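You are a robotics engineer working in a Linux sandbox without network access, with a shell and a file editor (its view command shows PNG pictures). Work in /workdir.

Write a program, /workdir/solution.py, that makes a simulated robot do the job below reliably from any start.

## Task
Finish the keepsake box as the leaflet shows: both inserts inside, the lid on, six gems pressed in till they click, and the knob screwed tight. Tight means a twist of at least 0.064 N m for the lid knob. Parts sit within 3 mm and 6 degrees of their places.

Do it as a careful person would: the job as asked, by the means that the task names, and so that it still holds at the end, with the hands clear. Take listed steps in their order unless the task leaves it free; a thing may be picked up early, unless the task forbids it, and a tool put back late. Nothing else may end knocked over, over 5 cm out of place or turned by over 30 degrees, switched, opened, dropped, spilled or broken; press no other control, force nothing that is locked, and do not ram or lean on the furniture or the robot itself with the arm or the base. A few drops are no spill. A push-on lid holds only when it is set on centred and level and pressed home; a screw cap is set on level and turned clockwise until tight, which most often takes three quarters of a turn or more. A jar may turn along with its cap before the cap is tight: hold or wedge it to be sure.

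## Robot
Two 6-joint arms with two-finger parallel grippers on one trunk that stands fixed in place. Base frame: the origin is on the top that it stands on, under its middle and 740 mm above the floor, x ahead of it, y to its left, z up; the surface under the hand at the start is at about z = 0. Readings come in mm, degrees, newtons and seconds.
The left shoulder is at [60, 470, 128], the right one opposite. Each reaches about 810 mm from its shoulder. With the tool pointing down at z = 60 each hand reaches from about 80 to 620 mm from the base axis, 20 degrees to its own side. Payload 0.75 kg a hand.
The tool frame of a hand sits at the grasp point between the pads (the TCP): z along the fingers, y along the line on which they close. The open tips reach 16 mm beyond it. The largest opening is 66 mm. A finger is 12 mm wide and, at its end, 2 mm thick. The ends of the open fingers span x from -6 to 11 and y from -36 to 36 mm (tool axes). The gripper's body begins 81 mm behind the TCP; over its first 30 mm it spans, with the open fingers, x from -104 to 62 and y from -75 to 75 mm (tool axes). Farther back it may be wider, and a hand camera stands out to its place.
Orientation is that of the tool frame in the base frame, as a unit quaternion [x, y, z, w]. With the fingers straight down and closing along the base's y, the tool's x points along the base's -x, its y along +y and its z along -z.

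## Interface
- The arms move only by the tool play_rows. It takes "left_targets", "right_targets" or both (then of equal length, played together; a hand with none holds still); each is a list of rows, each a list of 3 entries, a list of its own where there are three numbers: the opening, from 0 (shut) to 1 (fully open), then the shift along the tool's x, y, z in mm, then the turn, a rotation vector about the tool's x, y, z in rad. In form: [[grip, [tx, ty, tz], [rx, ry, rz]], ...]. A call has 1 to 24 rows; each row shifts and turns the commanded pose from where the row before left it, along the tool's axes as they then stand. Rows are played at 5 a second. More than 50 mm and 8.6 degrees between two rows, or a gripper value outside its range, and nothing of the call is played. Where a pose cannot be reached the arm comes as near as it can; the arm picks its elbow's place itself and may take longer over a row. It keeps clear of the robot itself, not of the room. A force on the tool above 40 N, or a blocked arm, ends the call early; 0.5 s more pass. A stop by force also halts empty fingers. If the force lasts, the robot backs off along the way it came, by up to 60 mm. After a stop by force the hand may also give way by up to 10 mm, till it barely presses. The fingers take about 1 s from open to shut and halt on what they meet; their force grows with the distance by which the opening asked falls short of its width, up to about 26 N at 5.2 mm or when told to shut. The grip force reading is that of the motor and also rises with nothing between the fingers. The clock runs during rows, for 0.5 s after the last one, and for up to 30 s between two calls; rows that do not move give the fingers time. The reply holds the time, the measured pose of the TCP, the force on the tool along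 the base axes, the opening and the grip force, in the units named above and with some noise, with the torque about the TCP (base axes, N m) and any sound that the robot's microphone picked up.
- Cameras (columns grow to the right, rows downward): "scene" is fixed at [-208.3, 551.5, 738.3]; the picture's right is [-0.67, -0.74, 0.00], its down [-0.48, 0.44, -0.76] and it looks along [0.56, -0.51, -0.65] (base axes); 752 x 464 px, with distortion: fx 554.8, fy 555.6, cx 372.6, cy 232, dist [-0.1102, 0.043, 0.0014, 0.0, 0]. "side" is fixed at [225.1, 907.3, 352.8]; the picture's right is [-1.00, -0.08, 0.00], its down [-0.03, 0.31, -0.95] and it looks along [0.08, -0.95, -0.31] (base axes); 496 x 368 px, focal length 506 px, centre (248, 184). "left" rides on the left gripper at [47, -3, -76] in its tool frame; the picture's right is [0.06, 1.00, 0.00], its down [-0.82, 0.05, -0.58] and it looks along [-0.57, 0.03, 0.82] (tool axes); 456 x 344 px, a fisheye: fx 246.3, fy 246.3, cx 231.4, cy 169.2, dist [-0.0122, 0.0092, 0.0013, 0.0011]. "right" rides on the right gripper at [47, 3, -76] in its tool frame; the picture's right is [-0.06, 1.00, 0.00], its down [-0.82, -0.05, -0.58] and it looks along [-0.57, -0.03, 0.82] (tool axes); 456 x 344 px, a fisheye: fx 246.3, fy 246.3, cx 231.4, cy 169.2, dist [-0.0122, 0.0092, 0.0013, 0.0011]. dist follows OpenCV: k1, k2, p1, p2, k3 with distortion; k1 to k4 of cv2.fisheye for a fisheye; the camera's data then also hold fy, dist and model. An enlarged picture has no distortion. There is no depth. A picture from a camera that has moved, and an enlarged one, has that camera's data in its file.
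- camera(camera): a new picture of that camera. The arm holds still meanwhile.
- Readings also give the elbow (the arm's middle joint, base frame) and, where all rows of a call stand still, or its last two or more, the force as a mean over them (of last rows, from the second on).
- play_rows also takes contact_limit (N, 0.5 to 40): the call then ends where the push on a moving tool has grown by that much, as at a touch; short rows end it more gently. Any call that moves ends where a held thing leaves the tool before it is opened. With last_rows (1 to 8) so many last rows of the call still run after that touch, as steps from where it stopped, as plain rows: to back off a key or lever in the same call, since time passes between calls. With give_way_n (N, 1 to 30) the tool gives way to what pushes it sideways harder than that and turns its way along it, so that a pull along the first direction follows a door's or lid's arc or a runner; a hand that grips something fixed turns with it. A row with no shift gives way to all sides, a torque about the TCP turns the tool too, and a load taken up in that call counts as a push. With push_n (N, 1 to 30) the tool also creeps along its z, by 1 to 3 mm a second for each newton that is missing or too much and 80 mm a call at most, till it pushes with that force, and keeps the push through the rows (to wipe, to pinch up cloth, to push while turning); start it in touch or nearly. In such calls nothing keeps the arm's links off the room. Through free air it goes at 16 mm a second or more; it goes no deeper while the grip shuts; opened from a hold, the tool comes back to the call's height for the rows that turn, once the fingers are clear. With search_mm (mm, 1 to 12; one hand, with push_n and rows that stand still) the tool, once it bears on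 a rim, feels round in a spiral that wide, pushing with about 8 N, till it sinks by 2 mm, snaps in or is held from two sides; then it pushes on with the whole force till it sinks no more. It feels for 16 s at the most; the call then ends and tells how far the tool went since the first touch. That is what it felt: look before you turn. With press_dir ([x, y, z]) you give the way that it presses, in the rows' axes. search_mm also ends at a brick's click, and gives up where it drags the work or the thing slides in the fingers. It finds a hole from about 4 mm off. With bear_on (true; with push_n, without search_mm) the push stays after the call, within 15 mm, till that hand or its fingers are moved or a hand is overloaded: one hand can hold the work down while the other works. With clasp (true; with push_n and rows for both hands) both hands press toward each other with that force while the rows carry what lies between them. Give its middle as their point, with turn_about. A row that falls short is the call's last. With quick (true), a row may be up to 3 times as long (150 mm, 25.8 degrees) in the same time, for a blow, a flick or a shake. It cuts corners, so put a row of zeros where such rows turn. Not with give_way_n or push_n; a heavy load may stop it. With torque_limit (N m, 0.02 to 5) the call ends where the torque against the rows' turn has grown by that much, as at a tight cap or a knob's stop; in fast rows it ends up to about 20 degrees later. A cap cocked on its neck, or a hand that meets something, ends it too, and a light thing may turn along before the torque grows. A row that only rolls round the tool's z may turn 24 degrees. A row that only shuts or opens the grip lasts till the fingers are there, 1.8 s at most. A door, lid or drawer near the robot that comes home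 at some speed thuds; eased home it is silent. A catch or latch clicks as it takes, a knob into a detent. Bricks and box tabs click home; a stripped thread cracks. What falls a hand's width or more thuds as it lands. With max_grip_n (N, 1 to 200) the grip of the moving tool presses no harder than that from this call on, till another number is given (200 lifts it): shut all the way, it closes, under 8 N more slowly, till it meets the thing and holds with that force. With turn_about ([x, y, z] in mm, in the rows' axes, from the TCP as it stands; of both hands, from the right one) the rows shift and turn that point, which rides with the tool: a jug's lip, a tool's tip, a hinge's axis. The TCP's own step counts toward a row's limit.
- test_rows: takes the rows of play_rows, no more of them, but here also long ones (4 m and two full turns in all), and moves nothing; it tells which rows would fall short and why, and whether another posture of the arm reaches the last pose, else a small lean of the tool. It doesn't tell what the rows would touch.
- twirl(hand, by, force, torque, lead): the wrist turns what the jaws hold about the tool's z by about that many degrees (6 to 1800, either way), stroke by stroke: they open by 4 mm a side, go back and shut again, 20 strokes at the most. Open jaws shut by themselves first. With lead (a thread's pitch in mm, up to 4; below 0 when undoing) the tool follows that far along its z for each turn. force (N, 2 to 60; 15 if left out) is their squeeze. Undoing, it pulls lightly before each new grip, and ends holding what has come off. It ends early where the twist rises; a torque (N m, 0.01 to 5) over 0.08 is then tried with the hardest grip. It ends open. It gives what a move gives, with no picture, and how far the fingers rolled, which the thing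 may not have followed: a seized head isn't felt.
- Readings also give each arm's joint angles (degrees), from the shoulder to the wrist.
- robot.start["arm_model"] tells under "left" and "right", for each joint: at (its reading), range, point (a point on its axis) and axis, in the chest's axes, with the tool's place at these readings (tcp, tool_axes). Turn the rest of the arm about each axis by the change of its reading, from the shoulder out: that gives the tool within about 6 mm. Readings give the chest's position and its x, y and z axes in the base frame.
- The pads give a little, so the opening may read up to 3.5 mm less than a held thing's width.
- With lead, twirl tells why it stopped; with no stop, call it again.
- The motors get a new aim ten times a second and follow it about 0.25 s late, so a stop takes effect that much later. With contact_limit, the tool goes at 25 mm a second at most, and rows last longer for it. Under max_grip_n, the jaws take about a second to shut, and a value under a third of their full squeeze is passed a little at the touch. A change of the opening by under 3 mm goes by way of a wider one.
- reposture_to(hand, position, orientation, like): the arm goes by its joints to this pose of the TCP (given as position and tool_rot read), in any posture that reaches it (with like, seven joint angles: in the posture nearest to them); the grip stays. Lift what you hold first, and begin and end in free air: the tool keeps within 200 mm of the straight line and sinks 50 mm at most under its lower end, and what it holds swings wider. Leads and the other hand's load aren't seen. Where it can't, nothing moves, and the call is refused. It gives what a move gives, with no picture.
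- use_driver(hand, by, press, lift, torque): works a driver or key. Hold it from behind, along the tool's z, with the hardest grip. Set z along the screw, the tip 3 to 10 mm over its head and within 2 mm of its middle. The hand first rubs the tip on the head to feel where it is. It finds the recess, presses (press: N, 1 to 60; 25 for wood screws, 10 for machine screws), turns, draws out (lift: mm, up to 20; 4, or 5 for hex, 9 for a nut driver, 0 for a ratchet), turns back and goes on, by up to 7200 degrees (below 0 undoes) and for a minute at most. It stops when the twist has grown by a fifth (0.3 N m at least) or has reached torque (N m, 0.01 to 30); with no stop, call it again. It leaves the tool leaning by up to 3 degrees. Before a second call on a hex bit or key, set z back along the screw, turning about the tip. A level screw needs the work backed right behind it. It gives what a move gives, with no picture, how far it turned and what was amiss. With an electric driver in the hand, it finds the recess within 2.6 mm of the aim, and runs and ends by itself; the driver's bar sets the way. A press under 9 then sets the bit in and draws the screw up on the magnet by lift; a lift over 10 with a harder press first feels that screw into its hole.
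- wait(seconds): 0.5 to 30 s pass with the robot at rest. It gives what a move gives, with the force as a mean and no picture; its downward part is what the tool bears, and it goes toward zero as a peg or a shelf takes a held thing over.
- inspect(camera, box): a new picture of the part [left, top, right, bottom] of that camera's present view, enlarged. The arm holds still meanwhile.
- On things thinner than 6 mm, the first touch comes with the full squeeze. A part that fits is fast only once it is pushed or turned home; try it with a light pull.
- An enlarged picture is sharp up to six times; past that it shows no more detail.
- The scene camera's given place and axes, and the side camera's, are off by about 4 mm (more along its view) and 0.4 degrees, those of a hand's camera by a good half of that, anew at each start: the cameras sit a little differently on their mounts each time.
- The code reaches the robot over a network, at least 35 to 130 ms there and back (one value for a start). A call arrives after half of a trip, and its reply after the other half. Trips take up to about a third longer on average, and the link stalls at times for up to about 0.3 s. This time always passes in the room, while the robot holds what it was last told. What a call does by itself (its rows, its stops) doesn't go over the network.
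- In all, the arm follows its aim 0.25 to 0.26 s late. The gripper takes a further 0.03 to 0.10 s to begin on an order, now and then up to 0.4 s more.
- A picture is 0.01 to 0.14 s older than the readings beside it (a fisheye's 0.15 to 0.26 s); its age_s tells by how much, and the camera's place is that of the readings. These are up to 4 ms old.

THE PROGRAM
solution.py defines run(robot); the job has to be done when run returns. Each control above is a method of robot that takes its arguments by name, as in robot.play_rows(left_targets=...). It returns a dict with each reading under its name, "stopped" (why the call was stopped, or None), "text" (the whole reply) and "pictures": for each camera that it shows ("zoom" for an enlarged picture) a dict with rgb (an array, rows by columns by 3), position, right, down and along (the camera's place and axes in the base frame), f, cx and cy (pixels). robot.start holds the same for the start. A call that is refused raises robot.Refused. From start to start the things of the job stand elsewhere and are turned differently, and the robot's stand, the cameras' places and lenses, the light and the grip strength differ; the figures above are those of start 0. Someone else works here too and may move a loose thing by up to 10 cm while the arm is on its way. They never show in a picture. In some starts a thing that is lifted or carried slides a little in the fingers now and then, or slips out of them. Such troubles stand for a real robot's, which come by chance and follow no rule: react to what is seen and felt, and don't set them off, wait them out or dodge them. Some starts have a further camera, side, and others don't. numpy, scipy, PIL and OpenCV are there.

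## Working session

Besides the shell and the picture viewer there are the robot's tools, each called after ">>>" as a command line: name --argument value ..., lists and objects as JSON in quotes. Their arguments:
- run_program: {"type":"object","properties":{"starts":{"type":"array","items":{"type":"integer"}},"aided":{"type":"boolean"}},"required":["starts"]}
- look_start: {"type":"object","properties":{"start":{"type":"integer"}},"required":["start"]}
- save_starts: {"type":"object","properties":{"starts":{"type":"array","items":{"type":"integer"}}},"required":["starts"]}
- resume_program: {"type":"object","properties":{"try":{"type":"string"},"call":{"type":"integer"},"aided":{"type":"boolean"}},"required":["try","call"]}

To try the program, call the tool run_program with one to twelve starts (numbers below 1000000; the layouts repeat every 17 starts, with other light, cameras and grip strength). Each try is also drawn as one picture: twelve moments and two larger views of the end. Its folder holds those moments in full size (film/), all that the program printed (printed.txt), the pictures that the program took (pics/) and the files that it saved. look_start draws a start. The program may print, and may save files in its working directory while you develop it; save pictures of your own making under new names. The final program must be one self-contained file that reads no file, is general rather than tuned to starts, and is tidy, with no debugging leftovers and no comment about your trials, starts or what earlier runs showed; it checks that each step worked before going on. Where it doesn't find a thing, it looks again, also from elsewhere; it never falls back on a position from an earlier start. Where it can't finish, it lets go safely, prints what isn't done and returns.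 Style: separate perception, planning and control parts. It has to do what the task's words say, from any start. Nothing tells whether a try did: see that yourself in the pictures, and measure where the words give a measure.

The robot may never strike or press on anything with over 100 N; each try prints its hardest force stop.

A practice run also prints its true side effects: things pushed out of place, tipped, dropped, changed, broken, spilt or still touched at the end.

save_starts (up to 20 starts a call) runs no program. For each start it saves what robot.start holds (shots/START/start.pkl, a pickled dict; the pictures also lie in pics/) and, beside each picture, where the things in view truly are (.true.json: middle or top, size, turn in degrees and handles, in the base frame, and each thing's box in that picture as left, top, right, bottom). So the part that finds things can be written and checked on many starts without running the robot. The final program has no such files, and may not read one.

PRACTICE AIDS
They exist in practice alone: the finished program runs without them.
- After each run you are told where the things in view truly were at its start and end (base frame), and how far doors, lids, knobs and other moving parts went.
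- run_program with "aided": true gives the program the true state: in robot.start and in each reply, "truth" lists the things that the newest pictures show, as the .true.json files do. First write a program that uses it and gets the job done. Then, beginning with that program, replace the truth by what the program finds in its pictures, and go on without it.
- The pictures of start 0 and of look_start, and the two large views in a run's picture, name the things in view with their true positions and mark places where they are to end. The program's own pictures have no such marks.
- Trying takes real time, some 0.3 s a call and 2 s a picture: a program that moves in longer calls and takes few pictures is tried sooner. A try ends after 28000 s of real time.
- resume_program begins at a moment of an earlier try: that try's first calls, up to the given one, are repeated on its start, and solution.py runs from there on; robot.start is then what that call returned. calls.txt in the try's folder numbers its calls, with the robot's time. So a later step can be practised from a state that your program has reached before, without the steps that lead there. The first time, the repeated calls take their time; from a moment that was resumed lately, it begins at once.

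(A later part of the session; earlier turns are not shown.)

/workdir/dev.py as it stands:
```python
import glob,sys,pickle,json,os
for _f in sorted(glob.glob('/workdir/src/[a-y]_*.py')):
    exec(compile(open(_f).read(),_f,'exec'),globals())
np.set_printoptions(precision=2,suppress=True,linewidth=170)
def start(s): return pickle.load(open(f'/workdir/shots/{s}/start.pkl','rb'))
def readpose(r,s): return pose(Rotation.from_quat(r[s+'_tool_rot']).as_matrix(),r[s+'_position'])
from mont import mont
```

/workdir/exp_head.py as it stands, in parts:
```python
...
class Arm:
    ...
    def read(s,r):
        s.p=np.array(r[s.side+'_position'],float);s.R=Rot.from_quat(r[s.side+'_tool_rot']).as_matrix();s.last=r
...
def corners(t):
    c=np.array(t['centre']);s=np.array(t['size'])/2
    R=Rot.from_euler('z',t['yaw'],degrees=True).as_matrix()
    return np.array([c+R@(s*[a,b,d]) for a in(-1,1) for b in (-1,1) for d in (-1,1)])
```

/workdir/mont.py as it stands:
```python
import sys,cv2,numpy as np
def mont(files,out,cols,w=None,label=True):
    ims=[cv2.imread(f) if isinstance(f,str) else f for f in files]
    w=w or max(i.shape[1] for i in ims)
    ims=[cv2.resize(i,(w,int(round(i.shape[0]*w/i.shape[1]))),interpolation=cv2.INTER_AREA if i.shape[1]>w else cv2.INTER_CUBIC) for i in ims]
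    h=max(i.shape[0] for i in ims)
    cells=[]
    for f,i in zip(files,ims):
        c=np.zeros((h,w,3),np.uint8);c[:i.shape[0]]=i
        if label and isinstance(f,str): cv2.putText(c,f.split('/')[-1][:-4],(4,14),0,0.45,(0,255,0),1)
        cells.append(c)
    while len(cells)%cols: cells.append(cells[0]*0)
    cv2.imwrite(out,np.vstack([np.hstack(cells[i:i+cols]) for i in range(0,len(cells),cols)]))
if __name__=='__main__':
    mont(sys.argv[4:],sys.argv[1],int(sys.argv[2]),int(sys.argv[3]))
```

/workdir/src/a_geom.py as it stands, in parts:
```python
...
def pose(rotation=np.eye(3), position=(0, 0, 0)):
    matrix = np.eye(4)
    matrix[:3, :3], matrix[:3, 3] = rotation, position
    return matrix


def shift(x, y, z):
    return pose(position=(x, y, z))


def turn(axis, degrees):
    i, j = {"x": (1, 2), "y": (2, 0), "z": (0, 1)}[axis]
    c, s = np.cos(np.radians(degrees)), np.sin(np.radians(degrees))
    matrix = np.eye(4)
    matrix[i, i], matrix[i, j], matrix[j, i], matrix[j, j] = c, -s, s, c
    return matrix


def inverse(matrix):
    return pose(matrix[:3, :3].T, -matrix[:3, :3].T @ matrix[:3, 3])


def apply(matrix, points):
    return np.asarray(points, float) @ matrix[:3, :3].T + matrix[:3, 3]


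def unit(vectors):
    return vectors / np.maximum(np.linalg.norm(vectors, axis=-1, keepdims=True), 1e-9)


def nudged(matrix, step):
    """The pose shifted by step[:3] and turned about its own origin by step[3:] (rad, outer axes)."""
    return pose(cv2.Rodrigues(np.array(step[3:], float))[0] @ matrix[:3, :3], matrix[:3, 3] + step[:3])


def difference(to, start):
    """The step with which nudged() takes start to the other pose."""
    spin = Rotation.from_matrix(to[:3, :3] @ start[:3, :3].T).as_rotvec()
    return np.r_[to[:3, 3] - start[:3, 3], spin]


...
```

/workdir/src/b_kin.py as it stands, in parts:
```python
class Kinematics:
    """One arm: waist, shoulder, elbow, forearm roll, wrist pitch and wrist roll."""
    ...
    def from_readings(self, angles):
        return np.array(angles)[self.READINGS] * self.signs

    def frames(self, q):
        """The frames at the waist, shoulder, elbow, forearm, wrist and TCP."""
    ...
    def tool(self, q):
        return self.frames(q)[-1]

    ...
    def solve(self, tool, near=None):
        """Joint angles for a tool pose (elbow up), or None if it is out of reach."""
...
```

```bash
cd /workdir/src && cat > d_view.py <<'EOF'


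# ======================================================================================
# Perception: cameras, and fitting a part's outline to the edges in pictures
# ======================================================================================

class View:
    """A picture together with its lens and the best known pose of its camera."""

    def __init__(self, picture, camera=None):
        self.rgb = picture["rgb"].astype(np.float32)
        self.size = np.array(self.rgb.shape[1::-1])
        self.camera = given_camera(picture) if camera is None else camera
        self.focal = np.array([picture["f"], picture.get("fy", picture["f"])])
        self.centre = np.array([picture["cx"], picture["cy"]]) - 0.5
        self.model, self.dist = picture.get("model"), np.array(picture.get("dist", [0.0] * 5), float)

    @property
    def eye(self):
        return self.camera[:3, 3]

    def pixels(self, points):
        local = apply(inverse(self.camera), np.atleast_2d(points))
        k = self.dist
        if self.model == "fisheye":
            radius = np.maximum(np.hypot(local[:, 0], local[:, 1]), 1e-9)
            angle = np.arctan2(radius, local[:, 2])
            flat = local[:, :2] * (angle * np.polyval([k[3], k[2], k[1], k[0], 1], angle ** 2) / radius)[:, None]
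        else:
            flat = local[:, :2] / np.maximum(local[:, 2:], 1e-3)
            if self.model:
                x, y = flat.T
                r2 = np.minimum(x * x + y * y, 3.0)
                flat = flat * np.polyval([k[4], k[1], k[0], 1], r2)[:, None] + np.c_[
                    2 * k[2] * x * y + k[3] * (r2 + 2 * x * x), k[2] * (r2 + 2 * y * y) + 2 * k[3] * x * y]
        return flat * self.focal + self.centre

    def rays(self, pixels):
        flat = ((np.atleast_2d(pixels) - self.centre) / self.focal).reshape(-1, 1, 2)
        if self.model == "fisheye":
            flat = cv2.fisheye.undistortPoints(flat, np.eye(3), self.dist[:4])
        elif self.model:
            flat = cv2.undistortPoints(flat, np.eye(3), self.dist)
        return unit(np.c_[flat.reshape(-1, 2), np.ones(len(flat))]) @ self.camera[:3, :3].T

    def on_level(self, pixels, height):
        """Where the rays through these pixels meet a level plane."""
        rays = self.rays(pixels)
        return self.eye + rays * ((height - self.eye[2]) / np.minimum(rays[:, 2], -1e-3))[:, None]

    def scale(self, point):
        """Pixels per mm at a point."""
        return self.focal[0] / np.linalg.norm(point - self.eye)

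    def shows(self, pixels, margin=0):
        return ((pixels >= margin) & (pixels <= self.size - 1 - margin)).all(axis=-1)

    def colours(self, pixels):
        pixels = pixels.astype(np.float32)
        return cv2.remap(self.rgb, pixels[..., 0], pixels[..., 1], cv2.INTER_LINEAR, borderMode=cv2.BORDER_REPLICATE)


def given_camera(picture):
    axes = np.column_stack([picture["right"], picture["down"], picture["along"]])
    return pose(Rotation.from_matrix(axes).as_matrix(), picture["position"])


class Solid:
    """A convex piece of a part or of the hand."""

    def __init__(self, vertices):
        hull = ConvexHull(vertices)
        self.vertices = np.asarray(vertices, float)[hull.vertices]
        self.planes = np.unique(hull.equations.round(5), axis=0)
        self.middle = self.vertices.mean(axis=0)

    def outline(self, eye, spacing):
        """Points on the silhouette seen from the eye, with its direction (clockwise in a picture)."""
        along = unit(self.middle - eye)
        right = unit(np.cross(along, np.eye(3)[np.argmin(np.abs(along))]))
        local = (self.vertices - eye) @ np.c_[right, np.cross(along, right), along]
        flat = local[:, :2] / np.maximum(local[:, 2:], 1.0) * np.linalg.norm(self.middle - eye)
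        order = cv2.convexHull(flat.astype(np.float32), returnPoints=False).ravel()
        return along_polygon(self.vertices[order], flat[order], spacing)

    def crossed(self, eye, points, grow=0.0, beyond=False):
        """Whether the sight line to each point (or on past it) passes through this solid."""
        room = -(self.planes[:, :3] @ eye + self.planes[:, 3] - grow)
        rate = (points - eye) @ self.planes[:, :3].T
        meets = room / np.where(np.abs(rate) < 1e-9, 1e-9, rate)
        enter = np.where(rate < 0, meets, 0).max(axis=1)
        leave = np.where(rate >= 0, meets, np.inf).min(axis=1)
        return enter < (leave if beyond else np.minimum(leave, 1.0))


def along_polygon(corners, flat, spacing):
    sides = np.roll(corners, -1, axis=0) - corners
    lengths = np.maximum(np.linalg.norm(np.roll(flat, -1, axis=0) - flat, axis=1), 1e-9)
    ends = np.cumsum(lengths)
    count = max(int(ends[-1] / spacing), 12)
    marks = (np.arange(count) + 0.5) * ends[-1] / count
    side = np.searchsorted(ends, marks)
    share = 1 - (ends[side] - marks) / lengths[side]
    return corners[side] + sides[side] * share[:, None], unit(sides[side])


def block(x, y, z):
    """A cuboid from its ranges along the three axes."""
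    return Solid(np.array([(a, b, c) for a in x for b in y for c in z], float))


def tint(rgb, weights):
    """How strongly colours lean the way of the weights; it hardly changes with the light."""
    return np.log(rgb + 12.0) @ np.asarray(weights, np.float32)


def find_edges(view, pixels, normals, reach, weights):
    """Along each normal, the offset at which the tint falls most clearly, and by how much it falls."""
    steps = np.arange(-reach - 4, reach + 5, dtype=float)
    lines = pixels[:, None] + steps[None, :, None] * normals[:, None]
    sideways = normals[:, None, ::-1] * [1, -1]
    colours = sum(view.colours(lines + k * sideways) for k in (-1.0, 0.0, 1.0)) / 3
    level = tint(colours, weights)
    fall = (level[:, 1:-7] + level[:, 2:-6] + level[:, 3:-5] - level[:, 5:-3] - level[:, 6:-2] - level[:, 7:-1]) / 3
    best = np.argmax(fall * np.exp(-0.5 * (steps[4:-4] / (1.2 * reach)) ** 2), axis=1)
    rows = np.arange(len(pixels))
    window = colours[rows[:, None], best[:, None] + np.arange(1, 8)]
    contrast = window[:, 0] - window[:, -1]
    share = ((window - window[:, -1:]) * contrast[:, None]).sum(-1) / ((contrast ** 2).sum(-1, keepdims=True) + 1.0)
    return steps[4:-4][best] - 3.5 + np.clip(share, 0, 1).sum(axis=1), fall[rows, best]


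def edge_equations(view, shape, place, reach, screens):
    """For the visible outline of a shape: pixel offsets to the edges, their slopes by pose, and their clarity."""
    eye = apply(inverse(place), view.eye)
    scale = view.scale(place[:3, 3])
    offsets, slopes, clarity = [np.zeros(0)], [np.zeros((0, 6))], [np.zeros(0)]
    for points, directions, weights in shape.contours(eye, max(3.0 / scale, shape.spacing)):
        points, directions = apply(place, points), directions @ place[:3, :3].T
        keep = view.shows(view.pixels(points), 3)
        for solid, where in screens:
            back = inverse(where)
            keep &= ~solid.crossed(apply(back, view.eye), apply(back, points), grow=0.6)
        if not keep.any():
            continue
        points, directions = points[keep], directions[keep]
        pixels = view.pixels(points)
        motion = np.stack([view.pixels(points + 0.01 * axis) - pixels for axis in np.eye(3)], axis=2) / 0.01
        normals = unit(np.einsum("nij,nj->ni", motion, directions))[:, ::-1] * [1, -1]
        offset, fall = find_edges(view, pixels, normals, reach, weights)
        slope = np.einsum("ni,nij->nj", normals, motion)
        offsets.append(offset)
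        slopes.append(np.hstack([slope, np.cross(points - place[:3, 3], slope)]))
        clarity.append(np.clip((fall - 0.04) / 0.10, 0, 1))
    return np.concatenate(offsets), np.concatenate(slopes), np.concatenate(clarity)


class Fit:
    """A pose, the share of the outline that lies on edges there, and how well the pictures fix it."""

    def __init__(self, place, support, count, information):
        self.place, self.support, self.count, self.information = place, support, count, information


def fit_outline(views, shape, guess, spread, search, screens=(), prior=None):
    """Moves a shape till its outline lies on the edges in the views.

    spread: how far (mm) and by how much (degrees) it may plausibly differ from the prior pose, by
    base axis, or a 6x6 information matrix; search: how far (mm) to look for edges at first.
    """
    prior = guess if prior is None else prior
    stiffness = np.asarray(spread, float)
    if stiffness.ndim == 1:
        stiffness = np.diag(1 / np.r_[stiffness[:3], np.radians(stiffness[3:])] ** 2)
    place, settled = guess, 0
    while settled < 3:
        information, pull, support, count = np.zeros((6, 6)), np.zeros(6), 0.0, 0
        sets = []
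        for view in views:
            reach = int(np.clip(search * view.scale(place[:3, 3]), 3, 60))
            sets.append((reach, *edge_equations(view, shape, place, reach, screens)))
        reach = np.concatenate([np.full(len(s[1]), s[0]) for s in sets])
        offset, slope, clarity = (np.concatenate([s[k] for s in sets]) for k in (1, 2, 3))
        settled += all(s[0] <= 3 for s in sets)
        step, drift = np.zeros(6), difference(prior, place)
        for width in (0.6, 0.4, 0.3, 0.2):
            tolerance = np.maximum(width * reach, 0.9)
            weight = clarity / (1 + ((offset - slope @ step) / tolerance) ** 2) ** 2 / (3 * tolerance ** 2)
            information = (slope * weight[:, None]).T @ slope
            step = np.linalg.solve(information + stiffness, slope.T @ (weight * offset) + stiffness @ drift)
        place = nudged(place, step)
        search *= 0.65
    support = (clarity * np.exp(-0.5 * ((offset - slope @ step) / 1.3) ** 2)).sum()
    return Fit(place, support / max(len(offset), 1), len(offset), information)
EOF
cat > e_parts.py <<'EOF'


# ======================================================================================
# Perception: the parts. Each has its origin in the middle of its foot, x along its length
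# ======================================================================================

BROWN = (0.8, -0.2, -0.8)


class Shape:
    """A part as a union of convex solids of one colour."""

    def __init__(self, solids, colour, spacing=0.0):
        self.solids, self.colour, self.spacing = solids, colour, spacing
        self.vertices = np.vstack([solid.vertices for solid in solids])

    def contours(self, eye, spacing):
        points, directions = [], []
        for solid in self.solids:
            rim, along = solid.outline(eye, spacing)
            free = np.ones(len(rim), bool)
            for other in self.solids:
                if other is not solid:
                    free &= ~other.crossed(eye, rim, grow=-0.05, beyond=True)
            points.append(rim[free])
            directions.append(along[free])
        return [(np.vstack(points), np.vstack(directions), self.colour)]


BOX = Shape([block((-105, 105), (-29, 29), (0, 40))], BROWN, 2.0)
EOF
cd .. && cat >> dev.py <<'EOF'
def draw(view,shape,place,im=None,col=(0,255,0),screens=(),up=1):
    if im is None:
        im=np.ascontiguousarray(view.rgb[:,:,::-1].astype(np.uint8))
        if up!=1: im=cv2.resize(im,None,fx=up,fy=up,interpolation=cv2.INTER_CUBIC)
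    eye=apply(inverse(place),view.eye)
    for pts,d,w in shape.contours(eye,5/view.scale(place[:3,3])/up):
        if not len(pts): continue
        P=apply(place,pts);keep=np.ones(len(P),bool)
        for s,wh in screens: keep&=~s.crossed(apply(inverse(wh),view.eye),apply(inverse(wh),P),grow=0.6)
        for u,v in (view.pixels(P)[keep]+0.5)*up-0.5:
            if 0<=u<im.shape[1]-1 and 0<=v<im.shape[0]-1: im[int(round(v)),int(round(u))]=col
    return im
EOF
cat > t2.py <<'EOF'
from dev import *
st=start(0)
L=pickle.load(open('runs/005_start0/log.pkl','rb'))
B=shift(370,37,8)@turn('z',90)
ims=[];out=[]
for i,e in enumerate(L):
    if not(e.get('pic') and e['tag']=='box'): continue
    v=View(e['r']['pictures']['zoom'])
    best=None
    for d in [(0,0),(10,0),(-10,0),(0,10),(0,-10),(10,10),(-10,10),(10,-10),(-10,-10)]:
        f=fit_outline([v],BOX,shift(*d,0)@B,[15,15,10,4,4,4],15,prior=B)
        if best is None or f.support>best.support: best=f
    f=best
    cam=B@inverse(f.place)@v.camera
    d=difference(cam,v.camera)
    print(i,e['side'],'%.2f'%f.support,d[:3],np.degrees(d[3:]))
    out.append((i,cam,f.support))
    ims.append(draw(v,BOX,f.place))
mont(ims[:3]+ims[24:27],'v/a.png',3,456)
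pickle.dump(out,open('v/cams.pkl','wb'))
EOF
time python3 t2.py
```

```text
2 left 0.91 [-4.79 -6.24  0.59] [-0.76 -1.9   2.5 ]
4 left 0.88 [27.75  6.32 14.03] [-1.79  6.94  1.98]
6 left 0.74 [-8.25 -1.08 -1.89] [-1.2  -2.97  2.28]
8 left 0.84 [-6.37  4.21  0.46] [-3.3  -1.93  1.23]
10 left 0.81 [12.02 11.47 14.37] [-1.13  3.99  2.23]
12 left 0.90 [-7.59 -6.03  0.13] [-1.15 -2.6   2.32]
14 left 0.73 [26.3  10.79 17.68] [-1.08  8.36  2.28]
16 left 0.86 [13.42  6.42 11.2 ] [-1.18  5.01  2.23]
18 left 0.79 [-1.46 -6.25  1.51] [-0.79 -0.87  2.54]
20 left 0.75 [-2.38 -6.81  1.57] [-1.48 -1.19  2.07]
22 left 0.94 [-1.22  3.16 -1.12] [-1.94 -1.09  2.15]
24 left 0.57 [ 22.29 -12.27   7.24] [1.   4.19 2.9 ]
26 left 0.92 [-0.27  4.81 -1.63] [-2.07 -0.78  2.15]
28 left 0.76 [ -3.24 -10.88   6.31] [-0.78 -0.48  2.34]
30 left 0.77 [-5.87 -6.48 -1.01] [-0.85 -2.03  2.57]
32 left 0.76 [ 2.93 -6.76  4.76] [-1.83  0.38  1.81]
34 left 0.97 [-3.35 -5.61  0.09] [-0.65 -1.94  2.33]
36 left 0.82 [-3.99 -6.72  1.19] [-0.17 -1.89  2.52]
38 left 0.66 [18.18  4.52 13.21] [-1.02  5.09  2.3 ]
40 left 0.68 [ -7.24 -10.52   4.36] [-0.51 -1.27  2.44]
42 left 0.64 [ 14.37 -14.6   14.68] [-0.74  4.84  2.53]
44 left 0.73 [-0.84 -8.34  5.12] [-1.49 -0.28  1.16]
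66 right 0.71 [21.19 -3.3  16.7 ] [-1.13  5.29 -1.08]
68 right 0.71 [  7.21 -15.41  15.39] [-0.46  3.87 -0.93]
70 right 0.57 [13.56  7.65 19.35] [-3.05  3.64 -1.66]
72 right 0.64 [ -1.67 -21.68  17.77] [-0.51 -0.49 -0.87]
74 right 0.78 [-10.18   2.41  12.78] [-0.79 -0.87 -1.07]
76 right 0.86 [-3.21  0.81 13.73] [-0.53  1.34 -0.86]
78 right 0.62 [ 3.22  7.42 18.8 ] [-4.13  0.45  0.02]
80 right 0.73 [10.16 -7.2  15.83] [-1.67  2.4  -1.14]
82 right 0.72 [22.72 -2.19 18.1 ] [-1.49  5.86 -1.19]
84 right 0.71 [17.53 -3.01 15.7 ] [-1.35  5.86 -1.2 ]
86 right 0.74 [19.81 -0.41 13.93] [-1.38  5.84 -1.13]
88 right 0.85 [-4.6  -3.7   0.61] [ 0.46 -0.13 -0.43]
90 right 0.80 [-1.99 -3.65  0.58] [-0.59 -0.59 -0.94]
92 right 0.73 [25.31 -1.99 20.3 ] [-0.88  7.56 -1.34]
94 right 0.75 [-15.86  -2.75  -1.33] [-0.69 -3.38 -0.9 ]
96 right 0.59 [20.92 -2.75 15.53] [-1.56  5.3  -1.14]
98 right 0.76 [22.09  0.08 16.48] [-1.75  5.98 -1.17]
100 right 0.67 [-3.78 -4.49 -1.1 ] [-0.67 -1.11 -0.87]
102 right 0.72 [ -4.98 -23.78   9.66] [-0.43 -0.48 -0.77]
104 right 0.88 [-6.7  -2.39 -1.03] [ 0.48 -1.01 -0.5 ]
106 right 0.73 [19.75 -2.71 17.47] [-1.59  6.6  -1.1 ]
108 right 0.77 [ -9.99 -20.61   8.86] [-0.8  -1.38 -0.98]
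real	0m5.029s
user	0m4.552s
sys	0m0.239s
```

View /workdir/v/a.png

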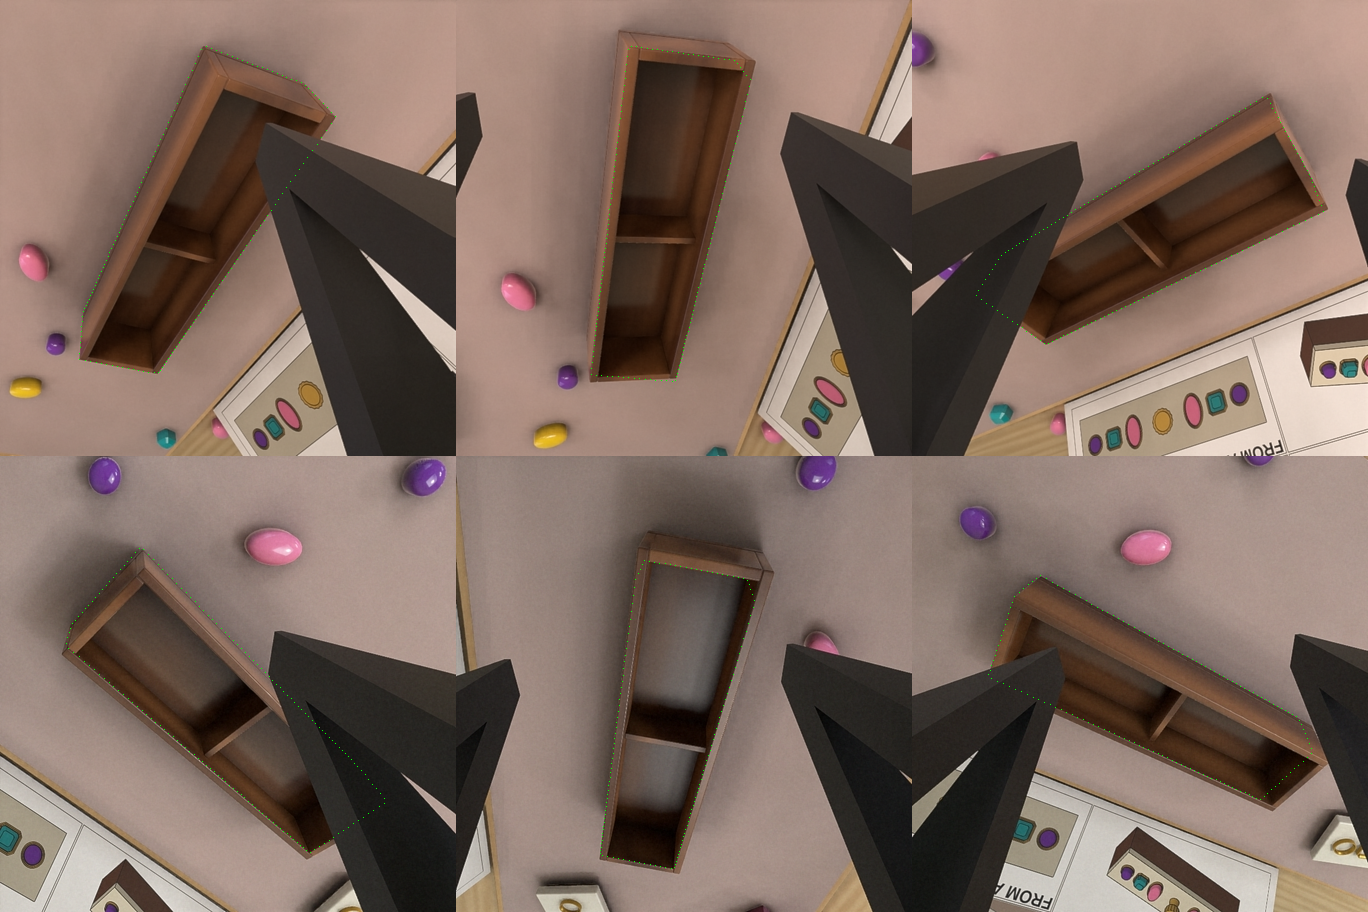

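```bash
cd /workdir && python3 - <<'EOF'
p='src/e_parts.py';s=open(p).read()
s=s[:s.index('BOX = Shape')]
s=s.replace('BROWN = (0.8, -0.2, -0.8)','BROWN, DARK = (0.5, -0.4, -0.7), (-0.1, -0.2, -0.3)')
s+='''def flat_outline(corners, height, spacing, eye):
    """Points round a level polygon (corners anticlockwise from above), clockwise in a picture."""
    corners = np.asarray(corners, float)[::-1]
    return along_polygon(np.c_[corners, np.full(len(corners), height)], corners, spacing)


def rectangle(x, y):
    return [(x[0], y[0]), (x[1], y[0]), (x[1], y[1]), (x[0], y[1])]


class Tray(Shape):
    """A cuboid that is open on top, where its inside looks darker than its rim."""

    def __init__(self, size, wall, colour):
        x, y = size[0] / 2, size[1] / 2
        super().__init__([block((-x, x), (-y, y), (0, size[2]))], colour, 2.0)
        self.mouth, self.height = rectangle((wall - x, x - wall), (wall - y, y - wall)), size[2]

    def contours(self, eye, spacing):
        return super().contours(eye, spacing) + [(*flat_outline(self.mouth, self.height, spacing, eye), DARK)]


BOX = Tray((210, 58, 40), 4.0, BROWN)
'''
open(p,'w').write(s)
EOF
cat > t2.py <<'EOF'
from dev import *
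L=pickle.load(open('runs/005_start0/log.pkl','rb'))
B=shift(370,37,8)@turn('z',90)
ims=[];out=[];S=[]
for i,e in enumerate(L):
    if not(e.get('pic') and e['tag']=='box'): continue
    v=View(e['r']['pictures']['zoom'])
    best=None
    for d in [(0,0),(10,0),(-10,0),(0,10),(0,-10),(10,10),(-10,10),(10,-10),(-10,-10)]:
        f=fit_outline([v],BOX,shift(*d,0)@B,[15,15,10,4,4,4],15,prior=B)
        if best is None or f.support>best.support: best=f
    f=best
    S.append([fit_outline([v],Tray((210,58,40),w,BROWN),f.place,[15,15,10,4,4,4],2,prior=B).support for w in (3,3.5,4,4.5,5,5.5)])
    cam=B@inverse(f.place)@v.camera
    d=difference(cam,v.camera)
    print(i,e['side'][0],'%.2f'%f.support,d[:3].round(1),np.degrees(d[3:]).round(1),end=' | ' if len(out)%2==0 else '\n')
    out.append((i,cam,f.support))
    ims.append(draw(v,BOX,f.place))
print(np.mean(S,0))
mont(ims[:3]+ims[24:27],'v/a.png',3,456)
pickle.dump(out,open('v/cams.pkl','wb'))
EOF
time python3 t2.py
```

```text
2 l 0.79 [-6.6 -4.4 -1.2] [-1.1 -2.5  2.3] | 4 l 0.79 [23.  12.  16.9] [-1.6  5.9  2. ]
6 l 0.69 [-9.4 -7.4  1.8] [-0.  -2.9  2.7] | 8 l 0.89 [-8.4 -6.9 -1.8] [-1.6 -2.7  2. ]
10 l 0.75 [16.5 17.8 16.1] [-1.2  5.1  2.2] | 12 l 0.82 [-8.3 -4.2 -0.7] [-1.4 -2.8  2.2]
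14 l 0.70 [23.5 17.8 19.6] [-1.3  7.6  2.2] | 16 l 0.78 [12.6 12.1 14.4] [-0.9  4.8  2.2]
18 l 0.75 [-9.5 -8.7  0.3] [-0.1 -2.9  2.7] | 20 l 0.69 [-8.2 -7.1 -1.9] [-1.4 -3.   2. ]
22 l 0.70 [ 1.1 14.7 -2. ] [-3.5 -0.3  2.1] | 24 l 0.47 [ 16.3 -11.6  10.8] [1.3 3.  2.9]
26 l 0.63 [-2.   0.9  4.9] [-0.7 -0.8  2.4] | 28 l 0.85 [-9.2 -6.8 -3. ] [-2.  -2.7  1.7]
30 l 0.77 [-8.9 -0.4 -3. ] [-1.5 -3.   2. ] | 32 l 0.70 [-8.6 -8.2 -1.6] [-1.6 -2.7  1.9]
34 l 0.62 [-2.6 -3.1 -1.1] [-1.2 -1.7  2.3] | 36 l 0.71 [-0.5  9.9  1.3] [-2.1 -0.8  2.4]
38 l 0.69 [ 18.2 -13.4  17.5] [1.7 5.1 2.5] | 40 l 0.62 [ 15.9 -18.4  15.5] [1.9 5.2 2.5]
42 l 0.62 [ 16.1 -17.9  15.5] [1.7 5.2 2.5] | 44 l 0.55 [ -0.9 -35.2  15.3] [5.5 0.  2.2]
66 r 0.66 [44.6 -2.3 32.2] [-1.4 12.5 -0.9] | 68 r 0.77 [16.9 -6.1 13.6] [-0.1  6.6 -0.8]
70 r 0.60 [ 27.2 -13.3  16.9] [ 1.1  7.6 -0.2] | 72 r 0.55 [ 1.  -4.7  5.7] [-0.6 -0.1 -1. ]
74 r 0.74 [ -7.7 -11.5  -0.6] [ 0.5 -1.6 -0.4] | 76 r 0.82 [-7.6 -2.1 -1. ] [-0.6 -1.1 -0.9]
78 r 0.57 [ 1.3 -5.2  3. ] [-0.3 -0.  -1.1] | 80 r 0.70 [-2.5 -2.4  6.8] [-1.2 -0.7 -1.1]
82 r 0.73 [-5.6 -6.8 -1.4] [ 0.1 -1.6 -0.8] | 84 r 0.74 [-4.7 -5.2 -1.1] [-0.2 -1.6 -0.9]
86 r 0.79 [-6.5 -5.8 -1.2] [ 0.1 -1.7 -0.8] | 88 r 0.91 [-7.7  2.5 -3.4] [-0.9 -1.2 -1.2]
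90 r 0.70 [-5.  -5.7 -2. ] [-0.1 -1.7 -0.7] | 92 r 0.70 [-5.5 -6.7 -3.2] [ 0.5 -1.6 -0.8]
94 r 0.74 [-9.1 -6.  -1.3] [ 0.  -1.8 -0.8] | 96 r 0.71 [-6.1 -6.3 -2. ] [-0.1 -1.7 -0.8]
98 r 0.77 [-6.8 -6.6 -1.6] [ 0.  -1.6 -0.8] | 100 r 0.62 [-5.2 -5.2 -2.2] [-0.5 -1.7 -0.8]
102 r 0.68 [-2.5 -4.4  0.3] [-0.5 -0.6 -0.9] | 104 r 0.90 [-6.8  3.5 -1.7] [-1.  -1.1 -1.3]
106 r 0.76 [-5.3 -5.2 -1.5] [-0.4 -1.3 -0.8] | 108 r 0.76 [-5.4 -5.1 -1.9] [-0.3 -1.3 -0.7]
[0.6  0.65 0.72 0.77 0.78 0.75]
real	0m9.155s
user	0m9.002s
sys	0m0.129s
```

```bash
cd /workdir && sed -i 's/Tray((210, 58, 40), 4.0/Tray((210, 58, 40), 5.0/' src/e_parts.py && cat > t2.py <<'EOF'
from dev import *
L=pickle.load(open('runs/005_start0/log.pkl','rb'))
B=shift(370,37,8)@turn('z',90)
ims=[];out=[];S=[]
D={'left':[-8.5,-6,-1.5,*np.radians([-1.3,-2.8,2.1])],'right':[-6,-5.5,-1.5,*np.radians([0,-1.6,-.8])]}
for i,e in enumerate(L):
    if not(e.get('pic') and e['tag']=='box'): continue
    v=View(e['r']['pictures']['zoom']);c0=v.camera
    v.camera=nudged(c0,np.array(D[e['side']]))
    best=None
    for d in [(0,0),(3,0),(-3,0),(0,4),(0,-4)]:
        f=fit_outline([v],BOX,shift(*d,0)@B,[6,6,4,1.5,1.5,1.5],4,prior=B)
        if best is None or f.support>best.support: best=f
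    f=best
    S.append([fit_outline([v],Tray((210,58,40),w,BROWN),f.place,[15,15,10,4,4,4],2,prior=B).support for w in (4,4.5,4.75,5,5.25,5.5)])
    cam=B@inverse(f.place)@v.camera
    d=difference(cam,c0)
    q=Kinematics(start(0),e['side']).from_readings(e['last'][e['side']+'_joint angles'])
    print(i,e['side'][0],'%.2f'%f.support,d[:3].round(1),np.degrees(d[3:]).round(1),q.round(0))
    out.append((i,cam,f.support))
    ims.append(draw(v,BOX,f.place))
print(np.mean(S,0))
mont([ims[k] for k in (1,4,7,18,23,25)],'v/a.png',3,456)
pickle.dump(out,open('v/cams.pkl','wb'))
EOF
time python3 t2.py
```

```text
2 l 0.91 [-1.9 -6.1  1.4] [-0.8 -1.2  2.4] [-54.  10.  93.   0.  77.  22.]
4 l 0.87 [-2.4 -5.7 -0.7] [-1.5 -1.8  2. ] [-55.  13.  85.  10.  83.  31.]
6 l 0.74 [-1.6 -5.7  0.8] [-0.8 -1.2  2.5] [-53.  13.  86.   0.  81. -16.]
8 l 0.95 [-3.4 -7.3  0.5] [-1.6 -1.3  2. ] [-62.  19.  80.  14.  73. -59.]
10 l 0.80 [-1.6 -5.5  0.8] [-0.8 -1.3  2.3] [-50.  12.  90.   0.  78.  36.]
12 l 0.97 [-1.9 -5.7  0. ] [-1.3 -1.4  2.3] [-54.   8.  88.   6.  81.  26.]
14 l 0.81 [-2.  -5.5  0. ] [-0.9 -1.4  2.3] [-52.  11.  92.  -0.  76.  41.]
16 l 0.78 [-2.  -5.2 -0.1] [-1.  -1.2  2.3] [-51.  15.  90.  -2.  72.  34.]
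18 l 0.84 [-2.9 -6.2  0.6] [-0.8 -1.3  2.5] [-56.  15.  87.   0.  78. -18.]
20 l 0.77 [-3.6 -6.4  0.5] [-1.5 -1.6  2. ] [-63.  21.  82.  15.  82. -31.]
22 l 0.91 [-5.3 -5.7 -0.1] [-0.8 -2.4  2.4] [-50.  21.  80.  -0.  80.  46.]
24 l 0.48 [12.6 -8.3  3.5] [0.1 1.8 2.6] [-52.  31.  52.   6. 109. -17.]
26 l 0.91 [-6.  -5.9  0.3] [-0.6 -2.7  2.4] [-49.  22.  79.   0.  79.  33.]
28 l 0.90 [-4.4 -7.3 -0. ] [-1.9 -1.5  1.8] [-68.  19.  78.  19.  76. -67.]
30 l 0.82 [-3.7 -1.8 -0.3] [-1.4 -1.5  2.1] [-58.  15.  89.   0.  77. -26.]
32 l 0.78 [-3.1 -7.3  0.8] [-1.7 -1.3  1.9] [-64.  14.  87.  16.  80. -28.]
34 l 0.87 [-5.4 -5.8  0.4] [-0.6 -2.5  2.4] [-47.  20.  78.  -0.  83.  31.]
36 l 0.82 [-4.5 -5.7 -0.3] [-0.5 -2.   2.6] [-49.  16.  78.  -4.  90.  52.]
38 l 0.59 [-1.8 -5.4 -1.1] [-1.2 -1.2  2.3] [-55.  15.  82.  -0.  83.  49.]
40 l 0.59 [-6.3 -8.9  0.4] [-1.  -1.4  2.2] [-65.  27.  65.   8.  74. 175.]
42 l 0.59 [ -8.1 -10.2  -0.7] [-0.7 -1.9  2.2] [-65.  27.  65.   8.  74. 175.]
44 l 0.81 [-6.1 -6.8  0.7] [-2.4 -1.8  1.1] [-66.  33.  59.  29.  79.  62.]
66 r 0.73 [-0.7 -1.4  0.5] [-0.8  0.1 -1. ] [58. 30. 56. -1. 95. 14.]
68 r 0.79 [ 0.1 -3.2 -0. ] [-0.3 -0.6 -0.9] [ 63.  30.  70. -15.  77. -34.]
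70 r 0.67 [-1.6 -1.5 -0.4] [-0.7 -0.3 -0.9] [54. 27. 60.  0. 95.  6.]
72 r 0.66 [-0.5 -2.6  0.2] [-0.6 -0.5 -0.9] [ 54.  31.  58.  -3.  86. -49.]
74 r 0.86 [-1.7  0.5  1.6] [-1.1 -0.1 -1.2] [64. 37. 51. -0. 93. 29.]
76 r 0.85 [ -1.7 -10.4  -0.6] [ 0.7  0.4 -0.2] [60. 19. 82. -5. 59. 53.]
78 r 0.66 [-0.2 -2.7  0.3] [-0.7 -0.6 -0.9] [ 52.  35.  54.   0.  91. -48.]
80 r 0.81 [-0.5 -3.  -0.8] [-0.5 -0.4 -1. ] [ 57.  39.  47.   0.  97. -28.]
82 r 0.82 [-0.2 -2.3  1.6] [-0.9 -0.2 -1. ] [ 59.  20.  75.   0.  85. -29.]
84 r 0.80 [-0.6 -2.3  1.5] [-1.  -0.2 -1.1] [ 60.  20.  84.  -3.  67. -34.]
86 r 0.93 [-1.3 -1.7  0.7] [-0.9 -0.2 -1. ] [57. 30. 64. -0. 86. -2.]
88 r 0.96 [-2.7  0.8 -0.5] [-0.6  0.1 -1. ] [ 70.  27.  65. -12.  70.  60.]
90 r 0.78 [-1.  -2.   1.8] [-1.  -0.2 -1.1] [ 62.  24.  76.  -0.  80. -21.]
92 r 0.78 [-0.8 -2.   0.5] [-0.6 -0.1 -1.3] [ 64.  24.  74.  -6.  83. -24.]
94 r 0.88 [-2.6 -1.4 -0.6] [-0.9 -0.2 -0.9] [53. 29. 60. 10. 90.  8.]
96 r 0.78 [-0.5 -2.6  0.4] [-0.9 -0.3 -1. ] [ 55.  20.  76.   8.  86. -34.]
98 r 0.86 [-1.  -1.9  0.7] [-1. -0. -1.] [ 55.  25.  68.  10.  86. -12.]
100 r 0.68 [-0.9 -2.6  0.1] [-1.1 -0.2 -1. ] [ 52.  21.  81.  17.  77. -41.]
102 r 0.79 [-1.4 -4.1 -1.8] [-0.3 -0.5 -0.7] [ 49.  33.  67.  11.  80. -31.]
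104 r 0.97 [-1.5  1.9  0.1] [-0.7  0.2 -1.1] [ 66.  25.  68. -10.  76.  86.]
106 r 0.83 [-1.2 -1.8  2.2] [-1.3  0.1 -1.1] [ 55.  22.  78.  10.  78. -19.]
108 r 0.83 [-2.5 -1.9  2.2] [-1.2  0.  -1.1] [ 58.  21.  85.   5.  67. -13.]
[0.69 0.77 0.8  0.8  0.79 0.77]
real	0m3.982s
user	0m4.024s
sys	0m0.093s
```

View /workdir/v/a.png

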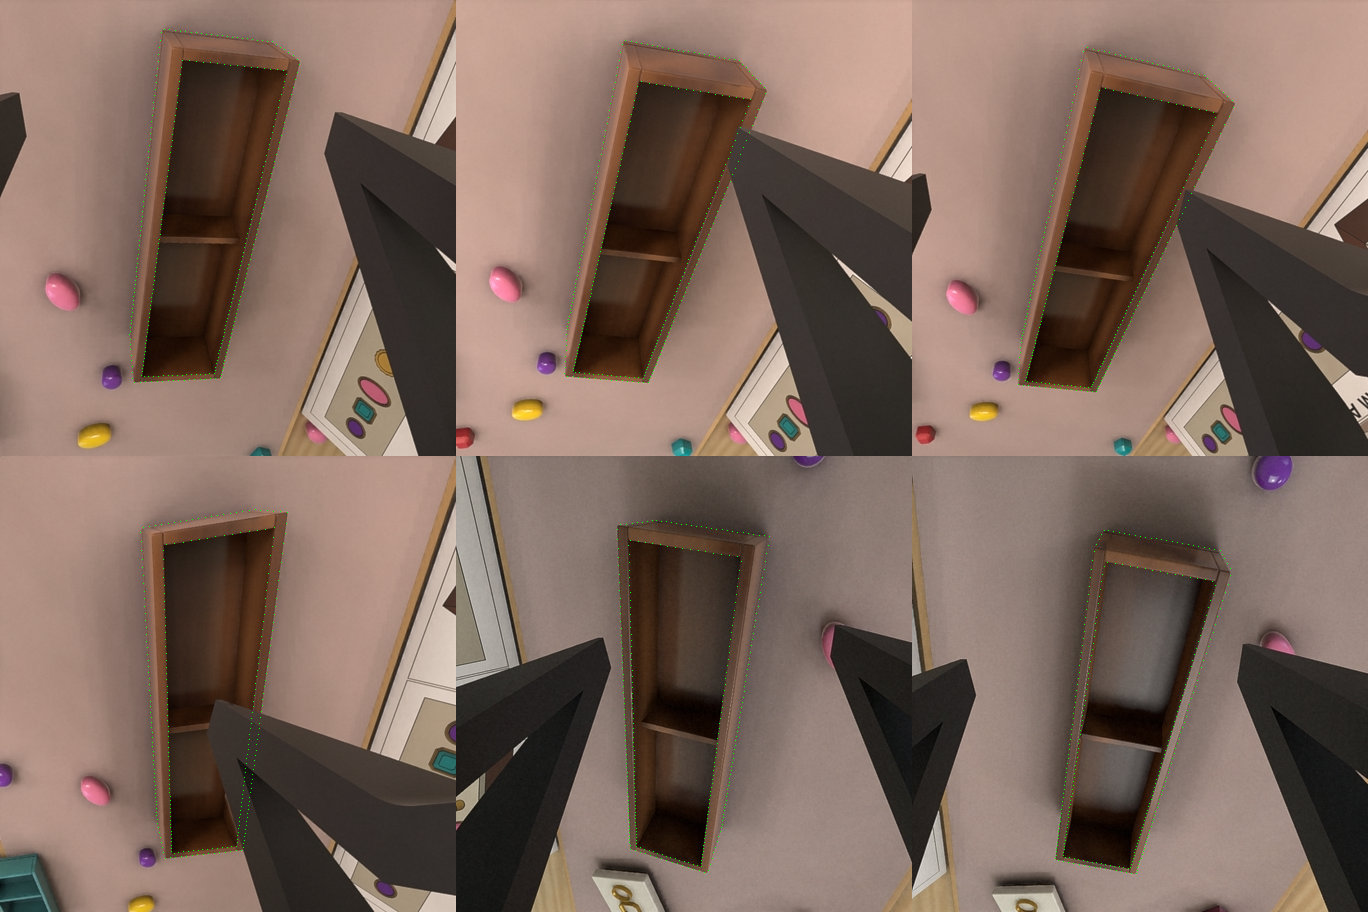

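```bash
cd /workdir && cat > t3.py <<'EOF'
from dev import *
from scipy.optimize import least_squares
L=pickle.load(open('runs/005_start0/log.pkl','rb'))
C=pickle.load(open('v/cams.pkl','rb'))
st=start(0)
for side in ('left','right'):
    k=Kinematics(st,side)
    D=[]
    for i,cam,sup in C:
        e=L[i]
        if e['side']!=side or sup<0.6: continue
        T=readpose(e['last'],side);c0=given_camera(e['r']['pictures']['zoom'])
        M=inverse(T)@c0
        D.append((i,c0,cam,M))
    M=D[0][3].copy();M[:3,3]=np.mean([d[3][:3,3] for d in D],0);M[:3,:3]=Rotation.from_matrix([d[3][:3,:3] for d in D]).mean().as_matrix()
    print(M.round(4),np.std([d[3][:3,3] for d in D],0))
    qs=[k.solve(d[1]@inverse(M)) for d in D]
    def res(x):
        r=[]
        for q,d in zip(qs,D):
            e=difference(d[2],k.tool(q+x[:6])@nudged(M,np.r_[x[6:9],0,0,0]));r.append(np.r_[e[:3],np.degrees(e[3:])*3])
        return np.r_[np.ravel(r),x[6:9]/3]
    s=least_squares(res,np.zeros(9),loss='soft_l1');print(side,s.x)
    Mx=nudged(M,np.r_[s.x[6:9],0,0,0])
    for q,d in zip(qs,D):
        qt=k.solve(d[2]@inverse(Mx),near=q)
        fr=k.frames(q);com=apply(fr[-1],[-10,0,-120])-fr[4][:3,3];tau=np.cross(com,[0,0,-1])
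        print(d[0],q.round(0),qt-q-s.x[:6],'tau roll,pitch',(tau@fr[3][:3,0]).round(0),(tau@fr[4][:3,1]).round(0))
EOF
python3 t3.py
```

```text
[[  0.06  -0.82  -0.57  48.32]
 [  1.     0.05   0.03  -3.05]
 [  0.    -0.57   0.82 -75.51]
 [  0.     0.     0.     1.  ]] [0.32 0.85 0.21]
left [-0.88  0.03  0.04  0.79 -1.57 -3.41  0.12  1.1  -1.44]
2 [-54.  10.  93.   0.  76.  22.] [ 0.1   0.18 -0.49 -0.21  0.5   0.07] tau roll,pitch 4.0 10.0
4 [-55.  13.  85.  10.  83.  31.] [ 0.1  -0.02  0.16 -0.13 -0.33  0.15] tau roll,pitch -8.0 6.0
6 [-53.  13.  86.   0.  81. -16.] [ 0.23  0.03 -0.23 -0.28  0.34  0.18] tau roll,pitch -3.0 9.0
8 [-62.  19.  80.  14.  73. -59.] [-0.08  0.2  -0.26  0.27  0.37 -0.17] tau roll,pitch -26.0 15.0
10 [-50.  12.  90.   0.  78.  36.] [ 0.17  0.11 -0.26 -0.27  0.25  0.27] tau roll,pitch 6.0 8.0
12 [-54.   8.  88.   5.  81.  26.] [ 0.13  0.07 -0.07 -0.13 -0.04  0.15] tau roll,pitch -3.0 14.0
14 [-52.  11.  92.  -0.  76.  41.] [ 0.08  0.05 -0.   -0.12 -0.13  0.14] tau roll,pitch 6.0 9.0
16 [-51.  15.  90.  -2.  72.  34.] [ 0.17 -0.    0.07 -0.23 -0.15  0.29] tau roll,pitch 8.0 13.0
18 [-56.  15.  87.   0.  78. -18.] [ 0.02 -0.   -0.17 -0.1   0.3  -0.11] tau roll,pitch -3.0 9.0
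20 [-63.  21.  82.  15.  82. -31.] [ 0.05  0.03 -0.23 -0.15  0.44  0.02] tau roll,pitch -24.0 2.0
22 [-51.  21.  80.  -0.  80.  46.] [-0.39 -0.5   0.9   0.66 -0.93 -0.52] tau roll,pitch 7.0 7.0
26 [-49.  22.  79.   0.  79.  33.] [-0.51 -0.7   1.08  0.94 -0.99 -0.8 ] tau roll,pitch 5.0 8.0
28 [-68.  19.  78.  19.  76. -67.] [-0.15  0.2  -0.15  0.4   0.2  -0.24] tau roll,pitch -33.0 12.0
30 [-58.  15.  89.   0.  77. -26.] [ 0.24 -0.94  1.32 -0.21 -0.86  0.5 ] tau roll,pitch -4.0 9.0
32 [-64.  14.  87.  16.  80. -28.] [ 0.05  0.24 -0.55 -0.27  0.51  0.19] tau roll,pitch -25.0 7.0
34 [-47.  20.  78.  -0.  83.  31.] [-0.42 -0.7   0.99  0.73 -0.86 -0.55] tau roll,pitch 5.0 8.0
36 [-49.  16.  78.  -4.  90.  52.] [-0.29 -0.37  0.65  0.24 -0.71 -0.27] tau roll,pitch 14.0 0.0
44 [-66.  33.  59.  29.  79.  61.] [-0.13  0.09  0.11  0.49 -0.16 -0.1 ] tau roll,pitch -30.0 15.0
[[ -0.06  -0.82  -0.57  46.85]
 [  1.    -0.05  -0.03   2.27]
 [ -0.    -0.57   0.82 -75.77]
 [  0.     0.     0.     1.  ]] [0.31 0.27 0.22]
right [ 0.07  0.29 -0.18 -0.6   0.46  1.13  2.12  0.32 -1.58]
66 [58. 30. 55. -1. 95. 14.] [-0.19  0.14 -0.24  0.21  0.28 -0.26] tau roll,pitch 4.0 9.0
68 [ 63.  30.  71. -15.  77. -34.] [-0.08 -0.17  0.45 -0.18 -0.56 -0.07] tau roll,pitch 14.0 12.0
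70 [54. 27. 60. -0. 95.  6.] [-0.03 -0.15  0.4  -0.02 -0.37 -0.22] tau roll,pitch 1.0 8.0
72 [ 53.  31.  58.  -3.  86. -49.] [ 0.09 -0.17  0.36 -0.27 -0.53 -0.03] tau roll,pitch -3.0 13.0
74 [64. 37. 51. -0. 93. 29.] [ 0.01  0.58 -1.25  0.05  1.09  0.12] tau roll,pitch 5.0 8.0
76 [60. 19. 82. -5. 59. 53.] [-1.   -1.97  3.12  1.55 -2.14 -1.94] tau roll,pitch 14.0 34.0
78 [ 52.  35.  54.   0.  91. -48.] [ 0.06 -0.19  0.4  -0.26 -0.56 -0.1 ] tau roll,pitch -8.0 7.0
80 [ 57.  39.  47.   0.  97. -28.] [-0.08 -0.34  0.83  0.02 -0.82 -0.18] tau roll,pitch -5.0 6.0
82 [ 59.  20.  75.   0.  85. -29.] [-0.03  0.11 -0.26 -0.03  0.29 -0.  ] tau roll,pitch -5.0 8.0
84 [ 60.  20.  84.  -3.  67. -34.] [ 0.09  0.15 -0.4  -0.27  0.55  0.32] tau roll,pitch -2.0 20.0
86 [57. 30. 64. -0. 86. -2.] [-0.02  0.06 -0.12 -0.04  0.15 -0.03] tau roll,pitch -0.0 10.0
88 [ 69.  27.  65. -13.  70.  60.] [ 0.07  0.23 -0.47  0.14  0.55 -0.09] tau roll,pitch 24.0 30.0
90 [ 62.  24.  76.  -0.  80. -21.] [ 0.05  0.13 -0.35 -0.09  0.47  0.19] tau roll,pitch -3.0 10.0
92 [ 64.  24.  74.  -6.  83. -24.] [-0.09  0.1  -0.08  0.3   0.06  0.12] tau roll,pitch 4.0 8.0
94 [53. 29. 60. 10. 90.  8.] [ 0.12 -0.25  0.57 -0.15 -0.49 -0.02] tau roll,pitch -13.0 11.0
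96 [ 55.  19.  76.   8.  86. -34.] [ 0.04 -0.07  0.18 -0.14 -0.23  0.05] tau roll,pitch -16.0 7.0
98 [ 55.  25.  68.  10.  86. -12.] [ 0.    0.08 -0.17 -0.05  0.13  0.07] tau roll,pitch -15.0 12.0
100 [ 52.  21.  81.  17.  77. -41.] [ 0.16 -0.07  0.12 -0.34 -0.27  0.37] tau roll,pitch -28.0 8.0
102 [ 49.  33.  67.  11.  80. -31.] [-0.06 -0.62  1.36  0.05 -1.49 -0.47] tau roll,pitch -19.0 9.0
104 [ 66.  25.  68. -10.  76.  86.] [-0.02  0.24 -0.53  0.32  0.6  -0.16] tau roll,pitch 23.0 15.0
106 [ 55.  22.  78.  10.  78. -19.] [ 0.08  0.16 -0.52 -0.16  0.67  0.42] tau roll,pitch -17.0 11.0
108 [ 58.  21.  85.   5.  67. -13.] [ 0.18  0.02 -0.36 -0.27  0.71  0.58] tau roll,pitch -8.0 20.0
```

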